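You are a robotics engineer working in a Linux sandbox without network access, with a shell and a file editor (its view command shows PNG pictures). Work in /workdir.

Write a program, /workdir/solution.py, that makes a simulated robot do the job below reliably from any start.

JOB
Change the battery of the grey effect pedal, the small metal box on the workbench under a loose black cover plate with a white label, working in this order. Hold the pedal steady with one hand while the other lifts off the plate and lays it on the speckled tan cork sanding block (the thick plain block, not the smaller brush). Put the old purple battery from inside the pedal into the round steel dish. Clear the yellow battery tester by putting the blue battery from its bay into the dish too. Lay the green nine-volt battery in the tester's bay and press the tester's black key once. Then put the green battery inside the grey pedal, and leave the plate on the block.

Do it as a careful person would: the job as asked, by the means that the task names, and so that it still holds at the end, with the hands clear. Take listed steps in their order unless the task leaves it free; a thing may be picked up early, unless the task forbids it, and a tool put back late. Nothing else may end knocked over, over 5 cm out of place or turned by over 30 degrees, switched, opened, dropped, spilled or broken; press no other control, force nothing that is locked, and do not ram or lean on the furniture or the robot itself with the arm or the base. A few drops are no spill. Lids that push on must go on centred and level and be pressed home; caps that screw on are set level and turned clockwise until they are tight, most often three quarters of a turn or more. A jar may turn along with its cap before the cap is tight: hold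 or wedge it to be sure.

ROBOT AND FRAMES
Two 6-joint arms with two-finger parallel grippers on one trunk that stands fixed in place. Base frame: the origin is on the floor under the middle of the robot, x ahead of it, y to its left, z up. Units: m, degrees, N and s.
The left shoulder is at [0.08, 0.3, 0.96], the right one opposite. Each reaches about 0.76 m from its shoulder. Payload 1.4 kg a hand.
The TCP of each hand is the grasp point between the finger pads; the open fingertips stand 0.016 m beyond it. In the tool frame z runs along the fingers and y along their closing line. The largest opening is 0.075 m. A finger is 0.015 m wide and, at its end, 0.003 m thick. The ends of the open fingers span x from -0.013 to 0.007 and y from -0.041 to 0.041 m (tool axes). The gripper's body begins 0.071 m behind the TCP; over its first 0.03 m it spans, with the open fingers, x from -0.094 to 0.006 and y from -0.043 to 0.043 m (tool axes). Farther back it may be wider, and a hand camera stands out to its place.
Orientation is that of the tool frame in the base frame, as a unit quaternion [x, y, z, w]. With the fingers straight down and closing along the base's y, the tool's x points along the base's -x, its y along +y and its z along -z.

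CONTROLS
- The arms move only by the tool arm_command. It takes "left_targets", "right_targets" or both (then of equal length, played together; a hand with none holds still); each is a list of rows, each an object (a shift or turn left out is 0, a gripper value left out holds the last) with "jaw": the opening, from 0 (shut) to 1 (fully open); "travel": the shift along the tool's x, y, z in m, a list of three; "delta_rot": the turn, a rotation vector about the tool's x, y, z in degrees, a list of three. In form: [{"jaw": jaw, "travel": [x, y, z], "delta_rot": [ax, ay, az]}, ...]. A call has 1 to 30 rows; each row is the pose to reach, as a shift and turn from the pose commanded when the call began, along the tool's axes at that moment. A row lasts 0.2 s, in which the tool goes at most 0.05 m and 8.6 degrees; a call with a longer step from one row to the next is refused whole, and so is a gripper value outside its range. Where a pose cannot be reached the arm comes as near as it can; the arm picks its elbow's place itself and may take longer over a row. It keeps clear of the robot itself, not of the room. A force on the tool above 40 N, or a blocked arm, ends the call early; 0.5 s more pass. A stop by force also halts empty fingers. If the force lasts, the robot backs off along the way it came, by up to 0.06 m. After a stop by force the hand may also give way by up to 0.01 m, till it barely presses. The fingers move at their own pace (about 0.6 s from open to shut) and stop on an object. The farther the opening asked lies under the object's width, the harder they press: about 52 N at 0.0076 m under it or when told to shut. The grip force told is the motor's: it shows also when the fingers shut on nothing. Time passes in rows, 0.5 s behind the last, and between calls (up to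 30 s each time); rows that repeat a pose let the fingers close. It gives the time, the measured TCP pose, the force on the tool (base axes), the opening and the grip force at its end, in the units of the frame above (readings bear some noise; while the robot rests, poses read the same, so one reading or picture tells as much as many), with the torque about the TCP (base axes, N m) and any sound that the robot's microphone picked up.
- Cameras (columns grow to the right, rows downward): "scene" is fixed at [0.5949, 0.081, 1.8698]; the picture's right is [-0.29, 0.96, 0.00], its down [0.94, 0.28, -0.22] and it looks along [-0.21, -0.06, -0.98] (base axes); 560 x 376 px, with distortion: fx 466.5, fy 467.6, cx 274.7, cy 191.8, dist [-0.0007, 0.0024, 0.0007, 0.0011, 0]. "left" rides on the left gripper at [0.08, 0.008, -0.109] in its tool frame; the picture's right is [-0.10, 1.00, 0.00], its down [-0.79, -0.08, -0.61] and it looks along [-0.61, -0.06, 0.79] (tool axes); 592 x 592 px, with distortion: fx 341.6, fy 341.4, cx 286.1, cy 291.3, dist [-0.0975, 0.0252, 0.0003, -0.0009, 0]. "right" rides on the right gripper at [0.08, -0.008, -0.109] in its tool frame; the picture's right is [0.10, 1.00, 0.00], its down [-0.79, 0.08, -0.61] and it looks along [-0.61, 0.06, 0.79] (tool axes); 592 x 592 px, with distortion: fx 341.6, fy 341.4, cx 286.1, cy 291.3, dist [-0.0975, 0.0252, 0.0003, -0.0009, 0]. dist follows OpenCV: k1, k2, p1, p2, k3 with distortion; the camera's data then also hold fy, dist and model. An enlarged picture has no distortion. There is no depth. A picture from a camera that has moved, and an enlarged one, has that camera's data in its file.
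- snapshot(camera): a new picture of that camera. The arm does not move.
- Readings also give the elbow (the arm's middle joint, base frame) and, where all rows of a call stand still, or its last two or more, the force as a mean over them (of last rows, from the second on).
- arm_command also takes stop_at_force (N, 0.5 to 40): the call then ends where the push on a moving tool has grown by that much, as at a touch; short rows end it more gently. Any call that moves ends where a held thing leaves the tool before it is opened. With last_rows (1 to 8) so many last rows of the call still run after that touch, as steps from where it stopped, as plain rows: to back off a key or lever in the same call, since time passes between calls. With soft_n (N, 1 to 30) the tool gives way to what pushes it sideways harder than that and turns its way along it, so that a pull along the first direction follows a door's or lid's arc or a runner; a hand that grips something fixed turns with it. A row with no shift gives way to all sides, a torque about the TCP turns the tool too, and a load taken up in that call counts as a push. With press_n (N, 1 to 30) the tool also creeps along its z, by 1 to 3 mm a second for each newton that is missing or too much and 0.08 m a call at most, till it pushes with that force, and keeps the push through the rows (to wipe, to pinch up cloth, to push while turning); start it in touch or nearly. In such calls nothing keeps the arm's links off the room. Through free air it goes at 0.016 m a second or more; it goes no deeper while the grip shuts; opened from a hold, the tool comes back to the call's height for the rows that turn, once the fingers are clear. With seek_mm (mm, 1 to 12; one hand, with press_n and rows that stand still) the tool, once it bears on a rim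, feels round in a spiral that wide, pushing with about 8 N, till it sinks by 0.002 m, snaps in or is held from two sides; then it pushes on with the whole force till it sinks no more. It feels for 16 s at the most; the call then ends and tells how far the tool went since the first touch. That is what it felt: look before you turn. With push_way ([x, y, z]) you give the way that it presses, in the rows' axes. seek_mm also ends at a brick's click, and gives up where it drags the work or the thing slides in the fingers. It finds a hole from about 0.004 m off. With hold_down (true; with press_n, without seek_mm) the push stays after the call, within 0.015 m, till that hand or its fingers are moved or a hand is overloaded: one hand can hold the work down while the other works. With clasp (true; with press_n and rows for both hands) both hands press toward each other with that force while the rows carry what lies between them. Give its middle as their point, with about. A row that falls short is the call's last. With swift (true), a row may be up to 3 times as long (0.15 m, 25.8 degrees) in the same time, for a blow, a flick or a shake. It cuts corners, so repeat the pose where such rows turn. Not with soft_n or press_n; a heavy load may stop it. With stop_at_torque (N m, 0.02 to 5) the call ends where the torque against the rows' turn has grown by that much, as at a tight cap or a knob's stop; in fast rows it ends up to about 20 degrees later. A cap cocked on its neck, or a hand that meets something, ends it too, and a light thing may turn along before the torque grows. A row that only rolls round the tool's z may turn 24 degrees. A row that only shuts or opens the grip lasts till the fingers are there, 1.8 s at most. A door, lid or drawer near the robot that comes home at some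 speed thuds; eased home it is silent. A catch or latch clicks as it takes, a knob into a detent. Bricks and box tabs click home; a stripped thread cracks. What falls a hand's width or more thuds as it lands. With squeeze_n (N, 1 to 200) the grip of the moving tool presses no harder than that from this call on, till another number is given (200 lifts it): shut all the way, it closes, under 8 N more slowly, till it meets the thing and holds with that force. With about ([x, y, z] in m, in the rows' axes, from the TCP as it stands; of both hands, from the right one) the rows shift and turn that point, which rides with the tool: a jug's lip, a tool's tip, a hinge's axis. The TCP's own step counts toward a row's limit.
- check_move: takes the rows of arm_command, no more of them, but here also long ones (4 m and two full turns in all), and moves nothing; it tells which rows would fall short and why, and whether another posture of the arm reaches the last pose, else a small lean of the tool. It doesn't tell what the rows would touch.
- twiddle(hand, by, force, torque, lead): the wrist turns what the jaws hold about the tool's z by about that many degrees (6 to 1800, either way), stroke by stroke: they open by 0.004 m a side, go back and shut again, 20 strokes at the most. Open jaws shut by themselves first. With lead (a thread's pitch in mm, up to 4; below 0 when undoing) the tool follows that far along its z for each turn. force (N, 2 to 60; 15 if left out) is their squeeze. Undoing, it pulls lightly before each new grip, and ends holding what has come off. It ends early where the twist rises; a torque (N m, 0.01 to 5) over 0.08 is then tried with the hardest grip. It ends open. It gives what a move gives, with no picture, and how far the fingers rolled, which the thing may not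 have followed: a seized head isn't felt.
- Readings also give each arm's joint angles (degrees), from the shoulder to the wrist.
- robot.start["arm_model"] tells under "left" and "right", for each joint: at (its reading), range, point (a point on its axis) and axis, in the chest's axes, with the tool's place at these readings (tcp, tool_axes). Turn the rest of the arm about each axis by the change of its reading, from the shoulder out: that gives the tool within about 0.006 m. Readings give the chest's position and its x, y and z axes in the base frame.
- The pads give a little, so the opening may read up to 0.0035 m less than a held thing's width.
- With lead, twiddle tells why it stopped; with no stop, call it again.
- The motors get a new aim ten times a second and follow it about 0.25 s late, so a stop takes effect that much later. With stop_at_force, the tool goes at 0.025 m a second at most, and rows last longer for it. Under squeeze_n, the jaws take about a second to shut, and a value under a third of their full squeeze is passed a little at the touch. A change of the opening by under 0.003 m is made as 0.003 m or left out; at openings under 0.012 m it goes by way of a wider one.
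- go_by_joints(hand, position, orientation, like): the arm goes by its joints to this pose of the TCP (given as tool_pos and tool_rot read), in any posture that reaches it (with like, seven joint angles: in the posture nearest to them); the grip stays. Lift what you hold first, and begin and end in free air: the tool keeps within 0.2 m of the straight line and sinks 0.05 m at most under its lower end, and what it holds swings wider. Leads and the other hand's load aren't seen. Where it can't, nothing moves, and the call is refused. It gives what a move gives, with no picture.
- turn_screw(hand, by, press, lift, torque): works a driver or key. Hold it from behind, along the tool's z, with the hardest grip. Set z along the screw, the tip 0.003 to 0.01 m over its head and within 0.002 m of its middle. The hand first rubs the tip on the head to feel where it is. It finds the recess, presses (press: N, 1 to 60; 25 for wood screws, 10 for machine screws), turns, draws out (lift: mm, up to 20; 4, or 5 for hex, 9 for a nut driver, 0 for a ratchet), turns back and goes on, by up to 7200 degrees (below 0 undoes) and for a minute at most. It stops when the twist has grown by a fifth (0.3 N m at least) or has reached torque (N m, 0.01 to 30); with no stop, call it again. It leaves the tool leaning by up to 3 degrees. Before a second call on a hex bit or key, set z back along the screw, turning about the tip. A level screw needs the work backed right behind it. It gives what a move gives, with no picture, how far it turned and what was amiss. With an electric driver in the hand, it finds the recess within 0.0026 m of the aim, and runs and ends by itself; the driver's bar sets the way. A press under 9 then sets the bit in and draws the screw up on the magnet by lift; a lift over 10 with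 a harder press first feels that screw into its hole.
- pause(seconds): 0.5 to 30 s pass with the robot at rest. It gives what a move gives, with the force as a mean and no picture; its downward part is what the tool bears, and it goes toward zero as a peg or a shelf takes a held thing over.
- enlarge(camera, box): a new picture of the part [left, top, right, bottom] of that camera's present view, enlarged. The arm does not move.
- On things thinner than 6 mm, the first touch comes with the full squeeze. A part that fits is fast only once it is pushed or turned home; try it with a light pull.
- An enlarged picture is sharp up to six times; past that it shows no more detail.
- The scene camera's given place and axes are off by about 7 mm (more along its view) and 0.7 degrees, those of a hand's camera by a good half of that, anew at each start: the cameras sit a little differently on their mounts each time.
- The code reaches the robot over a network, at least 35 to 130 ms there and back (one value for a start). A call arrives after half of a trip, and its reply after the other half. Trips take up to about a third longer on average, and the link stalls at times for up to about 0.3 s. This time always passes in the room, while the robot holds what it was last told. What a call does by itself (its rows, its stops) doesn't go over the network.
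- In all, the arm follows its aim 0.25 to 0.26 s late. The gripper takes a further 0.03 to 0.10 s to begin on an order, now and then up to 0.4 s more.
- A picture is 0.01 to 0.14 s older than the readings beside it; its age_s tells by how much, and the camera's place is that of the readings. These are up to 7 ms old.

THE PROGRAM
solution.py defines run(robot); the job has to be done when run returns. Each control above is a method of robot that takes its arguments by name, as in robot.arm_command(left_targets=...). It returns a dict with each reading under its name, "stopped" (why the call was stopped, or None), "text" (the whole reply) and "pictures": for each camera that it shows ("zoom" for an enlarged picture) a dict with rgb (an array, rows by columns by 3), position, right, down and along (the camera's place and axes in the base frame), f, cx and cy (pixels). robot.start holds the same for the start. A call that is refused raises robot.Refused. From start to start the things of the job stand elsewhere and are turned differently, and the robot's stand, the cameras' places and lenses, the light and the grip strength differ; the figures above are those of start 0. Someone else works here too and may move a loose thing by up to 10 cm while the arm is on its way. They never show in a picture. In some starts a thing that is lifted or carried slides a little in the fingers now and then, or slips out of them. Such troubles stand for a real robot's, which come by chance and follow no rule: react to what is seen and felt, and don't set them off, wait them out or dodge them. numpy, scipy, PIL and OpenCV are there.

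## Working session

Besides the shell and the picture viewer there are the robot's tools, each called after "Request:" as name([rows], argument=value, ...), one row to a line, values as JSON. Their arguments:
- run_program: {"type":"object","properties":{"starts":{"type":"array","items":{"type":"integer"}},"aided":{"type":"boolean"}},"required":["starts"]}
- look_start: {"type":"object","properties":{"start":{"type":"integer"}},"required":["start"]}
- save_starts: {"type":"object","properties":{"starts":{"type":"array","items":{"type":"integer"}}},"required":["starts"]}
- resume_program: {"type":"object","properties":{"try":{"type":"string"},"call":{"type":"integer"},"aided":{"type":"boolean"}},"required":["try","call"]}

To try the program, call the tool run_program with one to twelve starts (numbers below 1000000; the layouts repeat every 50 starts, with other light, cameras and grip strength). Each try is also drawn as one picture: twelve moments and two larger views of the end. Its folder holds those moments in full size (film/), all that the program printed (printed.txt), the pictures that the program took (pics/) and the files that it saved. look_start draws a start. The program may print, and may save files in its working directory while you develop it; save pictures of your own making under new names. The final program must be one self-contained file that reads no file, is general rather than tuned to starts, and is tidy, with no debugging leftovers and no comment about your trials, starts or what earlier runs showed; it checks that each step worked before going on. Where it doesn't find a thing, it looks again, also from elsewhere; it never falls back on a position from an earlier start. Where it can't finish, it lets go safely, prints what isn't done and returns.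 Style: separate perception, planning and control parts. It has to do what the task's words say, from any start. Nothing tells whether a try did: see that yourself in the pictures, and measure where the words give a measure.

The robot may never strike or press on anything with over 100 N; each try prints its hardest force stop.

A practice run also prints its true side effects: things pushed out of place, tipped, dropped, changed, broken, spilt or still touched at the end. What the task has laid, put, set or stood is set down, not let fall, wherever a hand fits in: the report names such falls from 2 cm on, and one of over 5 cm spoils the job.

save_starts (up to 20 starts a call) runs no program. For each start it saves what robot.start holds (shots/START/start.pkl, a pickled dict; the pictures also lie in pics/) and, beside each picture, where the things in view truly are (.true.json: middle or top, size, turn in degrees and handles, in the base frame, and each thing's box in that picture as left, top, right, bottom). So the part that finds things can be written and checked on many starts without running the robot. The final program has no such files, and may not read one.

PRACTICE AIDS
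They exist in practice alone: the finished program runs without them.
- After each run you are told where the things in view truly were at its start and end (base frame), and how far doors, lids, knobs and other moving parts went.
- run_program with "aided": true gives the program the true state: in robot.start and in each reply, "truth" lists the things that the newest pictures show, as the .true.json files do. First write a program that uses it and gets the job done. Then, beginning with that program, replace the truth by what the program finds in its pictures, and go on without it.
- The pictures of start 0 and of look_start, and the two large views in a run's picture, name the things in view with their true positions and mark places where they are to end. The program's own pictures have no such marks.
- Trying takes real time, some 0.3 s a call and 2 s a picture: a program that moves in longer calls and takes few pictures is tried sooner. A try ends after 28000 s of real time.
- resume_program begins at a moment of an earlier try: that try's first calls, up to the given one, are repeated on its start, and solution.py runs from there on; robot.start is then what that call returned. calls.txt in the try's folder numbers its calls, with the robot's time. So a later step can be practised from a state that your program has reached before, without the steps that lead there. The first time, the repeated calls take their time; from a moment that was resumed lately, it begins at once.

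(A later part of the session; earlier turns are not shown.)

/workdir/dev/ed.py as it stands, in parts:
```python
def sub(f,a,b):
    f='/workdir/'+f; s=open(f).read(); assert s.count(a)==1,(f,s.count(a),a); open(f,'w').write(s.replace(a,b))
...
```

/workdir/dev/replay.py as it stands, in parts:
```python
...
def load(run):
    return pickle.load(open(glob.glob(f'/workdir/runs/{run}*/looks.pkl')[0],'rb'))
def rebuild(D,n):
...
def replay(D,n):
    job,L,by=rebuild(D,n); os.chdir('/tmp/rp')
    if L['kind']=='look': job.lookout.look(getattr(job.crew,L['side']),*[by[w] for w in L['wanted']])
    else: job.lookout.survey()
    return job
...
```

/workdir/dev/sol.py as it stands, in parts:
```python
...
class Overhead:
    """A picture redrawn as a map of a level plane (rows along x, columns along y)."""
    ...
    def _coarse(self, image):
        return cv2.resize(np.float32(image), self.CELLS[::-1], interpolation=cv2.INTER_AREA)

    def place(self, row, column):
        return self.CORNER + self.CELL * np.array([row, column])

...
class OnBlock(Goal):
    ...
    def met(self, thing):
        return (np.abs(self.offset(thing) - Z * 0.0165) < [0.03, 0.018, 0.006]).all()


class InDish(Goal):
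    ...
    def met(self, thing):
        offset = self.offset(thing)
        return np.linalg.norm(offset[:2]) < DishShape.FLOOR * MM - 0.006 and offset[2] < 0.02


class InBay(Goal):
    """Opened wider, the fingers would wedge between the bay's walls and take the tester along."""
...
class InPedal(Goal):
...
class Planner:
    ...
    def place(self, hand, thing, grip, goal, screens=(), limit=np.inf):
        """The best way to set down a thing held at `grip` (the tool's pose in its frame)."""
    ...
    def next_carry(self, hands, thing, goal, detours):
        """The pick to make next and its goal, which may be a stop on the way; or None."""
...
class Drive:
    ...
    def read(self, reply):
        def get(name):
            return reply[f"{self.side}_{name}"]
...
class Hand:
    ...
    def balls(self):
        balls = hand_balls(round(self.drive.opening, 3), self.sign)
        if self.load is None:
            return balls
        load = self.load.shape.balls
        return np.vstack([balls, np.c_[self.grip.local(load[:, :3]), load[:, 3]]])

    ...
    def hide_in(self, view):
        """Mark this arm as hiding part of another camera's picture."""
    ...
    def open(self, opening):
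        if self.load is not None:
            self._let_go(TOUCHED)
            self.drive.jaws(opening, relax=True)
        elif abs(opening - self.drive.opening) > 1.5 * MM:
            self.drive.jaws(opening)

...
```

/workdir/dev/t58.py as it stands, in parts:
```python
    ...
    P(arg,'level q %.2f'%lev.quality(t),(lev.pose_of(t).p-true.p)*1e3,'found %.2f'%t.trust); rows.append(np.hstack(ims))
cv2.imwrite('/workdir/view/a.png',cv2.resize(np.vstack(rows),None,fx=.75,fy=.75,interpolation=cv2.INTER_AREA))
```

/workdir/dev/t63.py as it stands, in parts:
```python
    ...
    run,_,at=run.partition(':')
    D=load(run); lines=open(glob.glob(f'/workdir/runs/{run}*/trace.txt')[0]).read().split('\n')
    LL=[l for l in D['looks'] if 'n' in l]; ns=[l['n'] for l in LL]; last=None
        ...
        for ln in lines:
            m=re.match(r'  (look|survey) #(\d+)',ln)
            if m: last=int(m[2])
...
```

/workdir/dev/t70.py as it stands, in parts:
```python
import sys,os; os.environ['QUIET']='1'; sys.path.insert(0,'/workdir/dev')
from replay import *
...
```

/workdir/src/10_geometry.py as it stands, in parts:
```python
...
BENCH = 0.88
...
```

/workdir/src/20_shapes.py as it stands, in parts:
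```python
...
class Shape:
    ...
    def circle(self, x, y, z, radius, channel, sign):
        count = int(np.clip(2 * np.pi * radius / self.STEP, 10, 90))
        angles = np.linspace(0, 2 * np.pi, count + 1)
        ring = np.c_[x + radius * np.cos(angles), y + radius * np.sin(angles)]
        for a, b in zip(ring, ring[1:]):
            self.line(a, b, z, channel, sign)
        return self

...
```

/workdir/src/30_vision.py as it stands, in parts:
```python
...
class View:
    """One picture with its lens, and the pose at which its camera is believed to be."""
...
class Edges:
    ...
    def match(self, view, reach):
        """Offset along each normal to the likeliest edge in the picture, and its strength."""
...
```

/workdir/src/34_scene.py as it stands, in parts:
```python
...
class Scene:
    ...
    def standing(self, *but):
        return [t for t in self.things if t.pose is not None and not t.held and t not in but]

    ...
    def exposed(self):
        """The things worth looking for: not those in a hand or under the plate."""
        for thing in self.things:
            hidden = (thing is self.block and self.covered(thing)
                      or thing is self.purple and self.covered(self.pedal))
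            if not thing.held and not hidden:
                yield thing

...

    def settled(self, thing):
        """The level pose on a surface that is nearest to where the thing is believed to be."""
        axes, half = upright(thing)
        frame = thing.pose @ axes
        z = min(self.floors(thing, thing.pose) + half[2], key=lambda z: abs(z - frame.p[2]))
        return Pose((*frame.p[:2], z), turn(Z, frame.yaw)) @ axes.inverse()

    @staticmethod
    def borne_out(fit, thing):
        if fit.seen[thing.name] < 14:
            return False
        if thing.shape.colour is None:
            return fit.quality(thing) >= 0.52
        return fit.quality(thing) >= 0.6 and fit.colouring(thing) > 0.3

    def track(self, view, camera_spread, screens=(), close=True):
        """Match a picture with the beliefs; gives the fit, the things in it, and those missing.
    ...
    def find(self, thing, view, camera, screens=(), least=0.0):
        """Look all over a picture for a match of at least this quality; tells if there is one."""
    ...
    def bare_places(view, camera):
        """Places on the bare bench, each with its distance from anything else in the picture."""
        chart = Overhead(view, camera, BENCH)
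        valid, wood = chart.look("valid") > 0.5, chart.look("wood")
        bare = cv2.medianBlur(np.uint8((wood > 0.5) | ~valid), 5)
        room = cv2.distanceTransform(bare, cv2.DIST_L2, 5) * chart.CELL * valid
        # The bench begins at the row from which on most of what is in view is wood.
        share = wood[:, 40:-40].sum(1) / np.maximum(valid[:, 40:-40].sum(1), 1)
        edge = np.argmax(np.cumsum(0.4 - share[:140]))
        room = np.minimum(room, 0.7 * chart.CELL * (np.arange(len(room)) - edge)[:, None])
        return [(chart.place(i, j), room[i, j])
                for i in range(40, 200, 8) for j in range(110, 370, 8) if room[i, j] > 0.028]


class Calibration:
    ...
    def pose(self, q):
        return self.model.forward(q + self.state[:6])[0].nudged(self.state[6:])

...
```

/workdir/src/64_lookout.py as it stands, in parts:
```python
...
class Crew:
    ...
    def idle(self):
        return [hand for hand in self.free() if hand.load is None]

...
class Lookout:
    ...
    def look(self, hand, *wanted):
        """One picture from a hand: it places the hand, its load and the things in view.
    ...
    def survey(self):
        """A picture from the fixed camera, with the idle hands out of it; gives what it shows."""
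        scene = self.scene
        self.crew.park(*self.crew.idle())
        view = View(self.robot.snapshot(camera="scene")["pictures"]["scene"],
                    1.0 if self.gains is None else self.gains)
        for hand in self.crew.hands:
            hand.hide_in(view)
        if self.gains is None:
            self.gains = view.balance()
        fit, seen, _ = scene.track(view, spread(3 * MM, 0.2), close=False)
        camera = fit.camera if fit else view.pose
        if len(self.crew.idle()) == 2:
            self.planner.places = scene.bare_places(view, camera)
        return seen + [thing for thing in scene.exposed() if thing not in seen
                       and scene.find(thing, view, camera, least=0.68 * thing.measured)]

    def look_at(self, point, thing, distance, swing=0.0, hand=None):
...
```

```bash
cd /workdir; cp -r src dev/src_033; python3 - <<'EOF'
import sys; sys.path.insert(0,'/workdir/dev')
from ed import *
sub('/workdir/src/34_scene.py','''    @staticmethod
    def bare_places(view, camera):''','''    def bare_places(self, view, camera):''')
sub('/workdir/src/34_scene.py','''        # The bench begins at the row from which on most of what is in view is wood.
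        share = wood[:, 40:-40].sum(1) / np.maximum(valid[:, 40:-40].sum(1), 1)
        edge = np.argmax(np.cumsum(0.4 - share[:140]))
        room = np.minimum(room, 0.7 * chart.CELL * (np.arange(len(room)) - edge)[:, None])
''','''        # The bench begins at the row from which on most of what is in view is wood. A floor can
        # look like wood too, so no place is nearer than the things that stand on the bench.
        share = wood[:, 40:-40].sum(1) / np.maximum(valid[:, 40:-40].sum(1), 1)
        ahead = chart.CORNER[0] + chart.CELL * np.arange(len(room))
        nearest = min((t.pose(t.shape.balls[:, :3])[:, 0].min() for t in self.standing(self.plate)),
                      default=np.inf)
        edge = max(ahead[np.argmax(np.cumsum(0.4 - share[:140]))], nearest)
        room = np.minimum(room, 0.7 * (ahead - edge)[:, None])
''')
sub('/workdir/src/64_lookout.py','''        if len(self.crew.idle()) == 2:
            self.planner.places = scene.bare_places(view, camera)
        return seen + [thing for thing in scene.exposed() if thing not in seen
                       and scene.find(thing, view, camera, least=0.68 * thing.measured)]
''','''        seen = seen + [thing for thing in scene.exposed() if thing not in seen
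                       and scene.find(thing, view, camera, least=0.68 * thing.measured)]
        if len(self.crew.idle()) == 2:
            self.planner.places = scene.bare_places(view, camera)
        return seen
''')
EOF
dev/build.sh dev/dbg.py; grep -n "survey" runs/033_start89/trace.txt | head; grep -c "'->', 'bench'" runs/03[03]*/trace.txt runs/02[6-9]*/trace.txt | grep -v ":0"; cat src/41_goals.py | sed -n 1,200p
```

```text
5:  survey #5 6.7s pla 0.26/206 e[11.1 -4.5  0.5]-0 | ped 0.92/129 e[11.3 -5.7  0. ]1 | tes 0.13/236 e[14.4 -4.9  0. ]2 | blo 0.98/104 e[11.1 -4.8 -0. ]-1 | dis 0.91/180 e[11.1 -2.6  0. ] | blu 0.89/50 e[12.4 -6.7  0.5]2 | gre 0.97/50 e[10.7 -5.6  0.5]-1
89:  survey #67 1.2s pla 0.69/206 e[12.3 -5.4  0.6]0 | ped 0.88/240 e[11.7 -5.5  0. ]-0 | tes 0.79/198 e[10.2 -1.3  0. ]0 | dis 0.97/180 e[12.4 -5.8 -0. ] | pur 0.97/50 e[10.8 -3.8  0.5]1 | blu 0.90/50 e[12.2 -2.7  0.5]1 | gre 0.97/50 e[12.5 -5.7  0.5]0
207:  survey #142 1.9s pla 0.69/206 e[12.6 -6.   0.3]0 | ped 0.88/240 e[12.3 -4.6  0. ]0 | tes 0.77/198 e[ 9.8 -4.5  0. ]-0 | dis 0.96/180 e[11.5 -4.5 -0. ] | pur 0.99/47 e[11.8 -4.8  0. ]1 | blu? 0.00/50 e[ 52.5  -7.3 880.5]-5 | gre 0.97/50 e[11.4 -4.3  0.5]0
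runs/030_start39/trace.txt:1
runs/030_start54/trace.txt:1
runs/030_start55/trace.txt:1
runs/030_start62/trace.txt:2
runs/030_start67/trace.txt:1
runs/030_start68/trace.txt:1
runs/030_start69/trace.txt:1
runs/033_start100/trace.txt:2
runs/033_start101/trace.txt:1
runs/033_start103/trace.txt:1
runs/033_start104/trace.txt:1
runs/033_start85/trace.txt:1
runs/033_start87/trace.txt:1
runs/033_start88/trace.txt:1
runs/033_start89/trace.txt:1
runs/028_start12/trace.txt:2
runs/028_start31/trace.txt:1
runs/028_start35/trace.txt:1
runs/028_start39/trace.txt:1
runs/028_start4/trace.txt:1
runs/028_start50/trace.txt:2
runs/028_start51/trace.txt:3
runs/028_start53/trace.txt:1
runs/028_start56/trace.txt:1
runs/029_start39/trace.txt:1
runs/029_start51/trace.txt:1
runs/029_start53/trace.txt:1
runs/029_start58/trace.txt:1
runs/029_start61/trace.txt:1
runs/029_start64/trace.txt:1
# ======================================================================================
# Planning: where things are to go
# ======================================================================================

class Goal:
    """Where a thing may be set down, in the frame of an anchor, and whether it is there.

    It may be let go tilted (degrees) or a little high (mm), at a cost; the fingers then open by
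    one of `spares` (mm). `flat` asks for a thing that lies on its broad face.
    """

    tilts, drops, spares, tolerance, flat = (-16, -8, 8, 16), (0, 3, 6), (4, 10), 1.0 * MM, False

    def __init__(self, scene, anchor):
        self.scene, self.anchor, self._spots = scene, anchor, None

    def forget(self):
        self._spots = None

    def spots(self, thing):
        """Costs and poses of the thing at the moment of letting go."""
        if self._spots is None:
            costs, spots = [], []
            leans = [(0, 0), *itertools.product(self.tilts, (0, 1))]
            for (cost, rest), (tilt, axis) in itertools.product(self.rests(thing), leans):
                spot = rest @ Pose(R=turn(upright(thing.at(rest))[0].R[:, axis], tilt))
                sunk = lowest(thing.shape.balls, rest) - lowest(thing.shape.balls, spot)
                costs += [cost + (tilt / 12) ** 2 + drop / 6 for drop in self.drops]
                spots += [spot.raised(sunk + drop * MM) for drop in self.drops]
            self._spots = np.array(costs), Pose.stack(spots)
        return self._spots

    @staticmethod
    def lying(thing, x, y, floor, yaw):
        """The thing with the same face up as now, and its length turned by `yaw`."""
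        axes, half = upright(thing)
        length = axes.R[np.argmax(np.abs(axes.R[:, :2]) @ half[:2]), :2]
        yaw -= math.degrees(math.atan2(length[1], length[0]))
        return Pose((x, y, floor + half[2]), turn(Z, yaw)) @ axes.inverse()

    def crowding(self, thing, rest, room):
        """A cost that grows as the thing comes within `room` of others."""
        gap = clearance(thing.shape.balls, self.anchor.pose @ rest,
                        self.scene.standing(thing, self.anchor), room, floor=False)
        return 2 * (1 - gap / room) ** 2 if gap > 2 * MM else np.inf

    def offset(self, thing):
        return self.anchor.pose.local(thing.pose.p)


class OnBlock(Goal):
    tilts, drops, tolerance = (-5, 5), (0,), 2.0 * MM

    def rests(self, thing):
        for yaw, x, y in itertools.product(range(0, 360, 30), (0, -10, 10), (0, -3, 3)):
            rest = self.lying(thing, x * MM, y * MM, self.anchor.shape.extent[2], yaw)
            cost = (yaw % 180 > 0) * 2.5 + abs(x) / 12 + abs(y) / 8
            cost += self.crowding(thing, rest, 0.01)
            if cost < np.inf:
                yield cost, rest

    def met(self, thing):
        return (np.abs(self.offset(thing) - Z * 0.0165) < [0.03, 0.018, 0.006]).all()


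class InDish(Goal):
    drops, tolerance = (0,), 3 * MM

    def rests(self, thing):
        places = [(0, 0)] + [26 * MM * turn(Z, angle)[:2, 0] for angle in range(0, 360, 45)]
        for (x, y), yaw in itertools.product(places, range(0, 360, 30)):
            rest = self.lying(thing, x, y, DishShape.BOTTOM * MM, yaw)
            far = np.linalg.norm(rest(thing.shape.balls[:, :3])[:, :2], axis=1).max()
            cost = (max(0, 1 - (DishShape.FLOOR * MM - far) / 0.012) + 1.5 * (x == y == 0)
                    + self.crowding(thing, rest, 0.015))
            if cost < np.inf:
                yield cost, rest

    def met(self, thing):
        offset = self.offset(thing)
        return np.linalg.norm(offset[:2]) < DishShape.FLOOR * MM - 0.006 and offset[2] < 0.02


class InBay(Goal):
    """Opened wider, the fingers would wedge between the bay's walls and take the tester along."""

    tilts, spares, flat = (-7, 7), (2.7,), True

    def rests(self, thing):
        """Best with the terminals toward the tester's contacts."""
        return [(0.0, self.lying(thing, *BAY, 0)), (9.0, self.lying(thing, *BAY, 180))]

    def met(self, thing):
        return (np.abs(self.offset(thing) - BAY - Z * 0.0085) < [0.007, 0.007, 0.003]).all()


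class InPedal(Goal):
    flat = True

    def rests(self, thing):
        """Best the same way round as the old battery lay."""
        return [(cost + abs(skew) / 10, self.lying(thing, *COMPARTMENT, yaw + skew))
                for cost, yaw in ((0.0, -90), (1.0, 90)) for skew in (0, -10, 10, -20, 20)]

    def met(self, thing):
        return (np.abs(self.offset(thing) - Z * 0.002) < [0.05, 0.026, 0.008]).all()


class OnBench(Goal):
    """Bare places (cost, xy, yaw) at which to change the grip or the hand."""

    tilts, drops, tolerance = (-8, 8), (0,), 3 * MM

    def __init__(self, scene, places):
        super().__init__(scene, Thing("bench", None, Pose(Z * BENCH)))
        self.places = places

    def rests(self, thing):
        for cost, xy, yaw in self.places:
            rest = self.lying(thing, *xy, 0, yaw)
            cost += self.crowding(thing, rest, 0.012)
            if cost < np.inf:
                yield cost, rest


class RolledFlat(OnBench):
    """Bare places at which to lay a thing that stands on a narrow face onto a broad one."""

    tilts = (-28, -14, 14, 28)

    def rests(self, thing):
        for side in (0, 180):
            yield from super().rests(thing.at(Pose(thing.pose.p, turn(X, side))))

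Traceback (most recent call last):
  File "<stdin>", line 3, in <module>
  File "/workdir/dev/ed.py", line 2, in sub
    f='/workdir/'+f; s=open(f).read(); assert s.count(a)==1,(f,s.count(a),a); open(f,'w').write(s.replace(a,b))
                       ~~~~^^^
FileNotFoundError: [Errno 2] No such file or directory: '/workdir//workdir/src/34_scene.py'
```

```bash
cd /workdir; python3 - <<'EOF'
import sys; sys.path.insert(0,'/workdir/dev')
from ed import *
sub('src/34_scene.py','''    @staticmethod
    def bare_places(view, camera):''','''    def bare_places(self, view, camera):''')
sub('src/34_scene.py','''        # The bench begins at the row from which on most of what is in view is wood.
        share = wood[:, 40:-40].sum(1) / np.maximum(valid[:, 40:-40].sum(1), 1)
        edge = np.argmax(np.cumsum(0.4 - share[:140]))
        room = np.minimum(room, 0.7 * chart.CELL * (np.arange(len(room)) - edge)[:, None])
''','''        # The bench begins at the row from which on most of what is in view is wood. A floor can
        # look like wood too, so no place is nearer than the things that stand on the bench.
        share = wood[:, 40:-40].sum(1) / np.maximum(valid[:, 40:-40].sum(1), 1)
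        ahead = chart.CORNER[0] + chart.CELL * np.arange(len(room))
        nearest = min((t.pose(t.shape.balls[:, :3])[:, 0].min() for t in self.standing(self.plate)),
                      default=np.inf)
        edge = max(ahead[np.argmax(np.cumsum(0.4 - share[:140]))], nearest)
        room = np.minimum(room, 0.7 * (ahead - edge)[:, None])
''')
sub('src/64_lookout.py','''        if len(self.crew.idle()) == 2:
            self.planner.places = scene.bare_places(view, camera)
        return seen + [thing for thing in scene.exposed() if thing not in seen
                       and scene.find(thing, view, camera, least=0.68 * thing.measured)]
''','''        seen = seen + [thing for thing in scene.exposed() if thing not in seen
                       and scene.find(thing, view, camera, least=0.68 * thing.measured)]
        if len(self.crew.idle()) == 2:
            self.planner.places = scene.bare_places(view, camera)
        return seen
''')
EOF
dev/build.sh dev/dbg.py
cat > dev/t71.py <<'EOF'
"""Relay stops planned again, with the old and the new bench edge."""
import sys,os; os.environ['QUIET']='1'; sys.path.insert(0,'/workdir/dev')
from replay import *
import replay as rp,time,re,io
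P=builtins.print
def old_places(view,camera):
    chart = Overhead(view, camera, BENCH)
    valid, wood = chart.look("valid") > 0.5, chart.look("wood")
    bare = cv2.medianBlur(np.uint8((wood > 0.5) | ~valid), 5)
    room = cv2.distanceTransform(bare, cv2.DIST_L2, 5) * chart.CELL * valid
    share = wood[:, 40:-40].sum(1) / np.maximum(valid[:, 40:-40].sum(1), 1)
    edge = np.argmax(np.cumsum(0.4 - share[:140]))
    room = np.minimum(room, 0.7 * chart.CELL * (np.arange(len(room)) - edge)[:, None])
    return [(chart.place(i, j), room[i, j]) for i in range(40, 200, 8) for j in range(110, 370, 8) if room[i, j] > 0.028]
for run in sys.argv[1:]:
    D=load(run); lines=open(glob.glob(f'/workdir/runs/{run}*/trace.txt')[0]).read().split('\n')
    LL=[l for l in D['looks'] if 'n' in l]; ns=[l['n'] for l in LL]
    last=None; thing=None
    for ln in lines:
        m=re.match(r'  (look|survey) #(\d+)',ln)
        if m:
            last=int(m[2])
            if m[1]=='survey': sv=last
        if ln.startswith('MOVE'): thing=ln[5:]
        if ln.startswith(' plan') and "'bench'" in ln:
            j0=replay(D,sv); new=j0.planner.places
            v=View(j0.robot.pic,j0.lookout.gains); [h.hide_in(v) for h in j0.crew.hands]; old=old_places(v,v.pose)
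            k=ns.index(last)
            for nm,places in (('old',old),('new',new)):
                job,L,by=rebuild(D,ns[k+1]); s=job.scene; pl=job.planner; pl.places=places
                g=InDish(s,s.dish) if thing[0] in 'pb' else InPedal(s,s.pedal) if InBay(s,s.tester).met(s.green) else InBay(s,s.tester)
                r=pl.next_carry(job.crew.hands,by[thing],g,0)
                P(run,thing[:5],nm,len(places),'edge %.3f'%(s.pedal.pose.p[0]-.133),r and ('%.1f'%r[0].cost, r[1].anchor.name, [(round(p[0],1),(p[1]*1e3).round()) for p in getattr(r[1],'places',[])[:1]]))
EOF
(OMP_NUM_THREADS=1 timeout 560 python3 dev/t71.py 033_start89 033_start85 033_start101 033_start103 030_start69 > /tmp/a.txt 2>&1 &  OMP_NUM_THREADS=1 timeout 560 python3 dev/t71.py 029_start51 029_start53 033_start100 033_start88 029_start64 > /tmp/b.txt 2>&1; wait); cat /tmp/a.txt /tmp/b.txt
```

```text
033_start89 blue  old 181 edge 0.399 ('2.2', 'bench', [(0, array([ 392., -212.]))])
033_start89 blue  new 95 edge 0.399 ('3.8', 'bench', [(np.float64(1.1), array([520.,  12.]))])
033_start85 blue  old 170 edge 0.384 ('2.3', 'bench', [(0, array([392., -84.]))])
033_start85 blue  new 100 edge 0.384 ('2.5', 'bench', [(np.float64(0.1), array([472.,  76.]))])
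033_start101 blue  old 121 edge 0.385 ('2.4', 'bench', [(0, array([ 440., -116.]))])
033_start101 blue  new 81 edge 0.385 ('3.1', 'bench', [(np.float64(0.7), array([488., -84.]))])
033_start103 blue  old 28 edge 0.385 ('4.2', 'bench', [(np.float64(1.9), array([472., -84.]))])
033_start103 blue  new 0 edge 0.385 None
030_start69 blue  old 228 edge 0.288 ('2.8', 'bench', [(np.float64(0.1), array([520.,  44.]))])
030_start69 blue  new 179 edge 0.288 ('2.8', 'bench', [(np.float64(0.1), array([520.,  44.]))])
029_start51 blue  old 83 edge 0.389 ('2.7', 'bench', [(np.float64(0.3), array([ 472., -100.]))])
029_start51 blue  new 72 edge 0.389 ('3.1', 'bench', [(np.float64(0.7), array([488., -84.]))])
029_start53 blue  old 83 edge 0.396 ('2.4', 'bench', [(np.float64(0.1), array([ 488., -116.]))])
029_start53 blue  new 72 edge 0.396 ('2.5', 'bench', [(np.float64(0.2), array([ 488., -116.]))])
033_start100 blue  old 98 edge 0.396 ('3.0', 'bench', [(np.float64(0.7), array([ 472., -148.]))])
033_start100 blue  new 96 edge 0.396 ('3.1', 'bench', [(np.float64(0.7), array([ 472., -148.]))])
033_start100 green old 98 edge 0.396 ('0.1', 'bench', [(0, array([ 488., -228.]))])
033_start100 green new 96 edge 0.396 ('0.1', 'bench', [(0, array([ 488., -228.]))])
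033_start88 blue  old 121 edge 0.395 ('2.4', 'bench', [(np.float64(0.1), array([ 488., -100.]))])
033_start88 blue  new 122 edge 0.395 ('2.3', 'bench', [(np.float64(0.1), array([ 488., -100.]))])
029_start64 blue  old 84 edge 0.389 ('2.9', 'bench', [(np.float64(0.5), array([472.,  92.]))])
029_start64 blue  new 81 edge 0.389 ('3.1', 'bench', [(np.float64(0.4), array([488.,  92.]))])
```

```bash
cd /workdir; cat > dev/t72.py <<'EOF'
import sys,os; os.environ['QUIET']='1'; sys.path.insert(0,'/workdir/dev')
from replay import *
P=builtins.print
ims=[]
for run in sys.argv[1:]:
    D=load(run); S=[l['n'] for l in D['looks'] if l.get('kind')=='survey' and 'n' in l]
    j=replay(D,S[1]); v=View(j.robot.pic,j.lookout.gains); [h.hide_in(v) for h in j.crew.hands]
    c=Overhead(v,v.pose,BENCH); rgb=c._coarse(c.rgb); rgb=np.clip(rgb/np.percentile(rgb,99),0,1)
    a=np.uint8(rgb[...,::-1]*255).copy(); b=np.uint8(np.dstack([c.look('wood')]*3)*255).copy()
    for xy,room in j.planner.places:
        i,k=((xy-c.CORNER)/c.CELL).round().astype(int); cv2.circle(a,(int(k),int(i)),2,(255,0,0) if room<0.06 else (0,160,0),-1)
    cv2.putText(a,run+' %d'%len(j.planner.places),(5,20),0,0.6,(0,0,255),2)
    ims.append(np.hstack([a,b]))
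cv2.imwrite('/workdir/view/a.png',np.vstack(ims))
EOF
OMP_NUM_THREADS=1 timeout 560 python3 dev/t72.py 033_start103 033_start89 033_start85 033_start101
```

```text
(no output)
```

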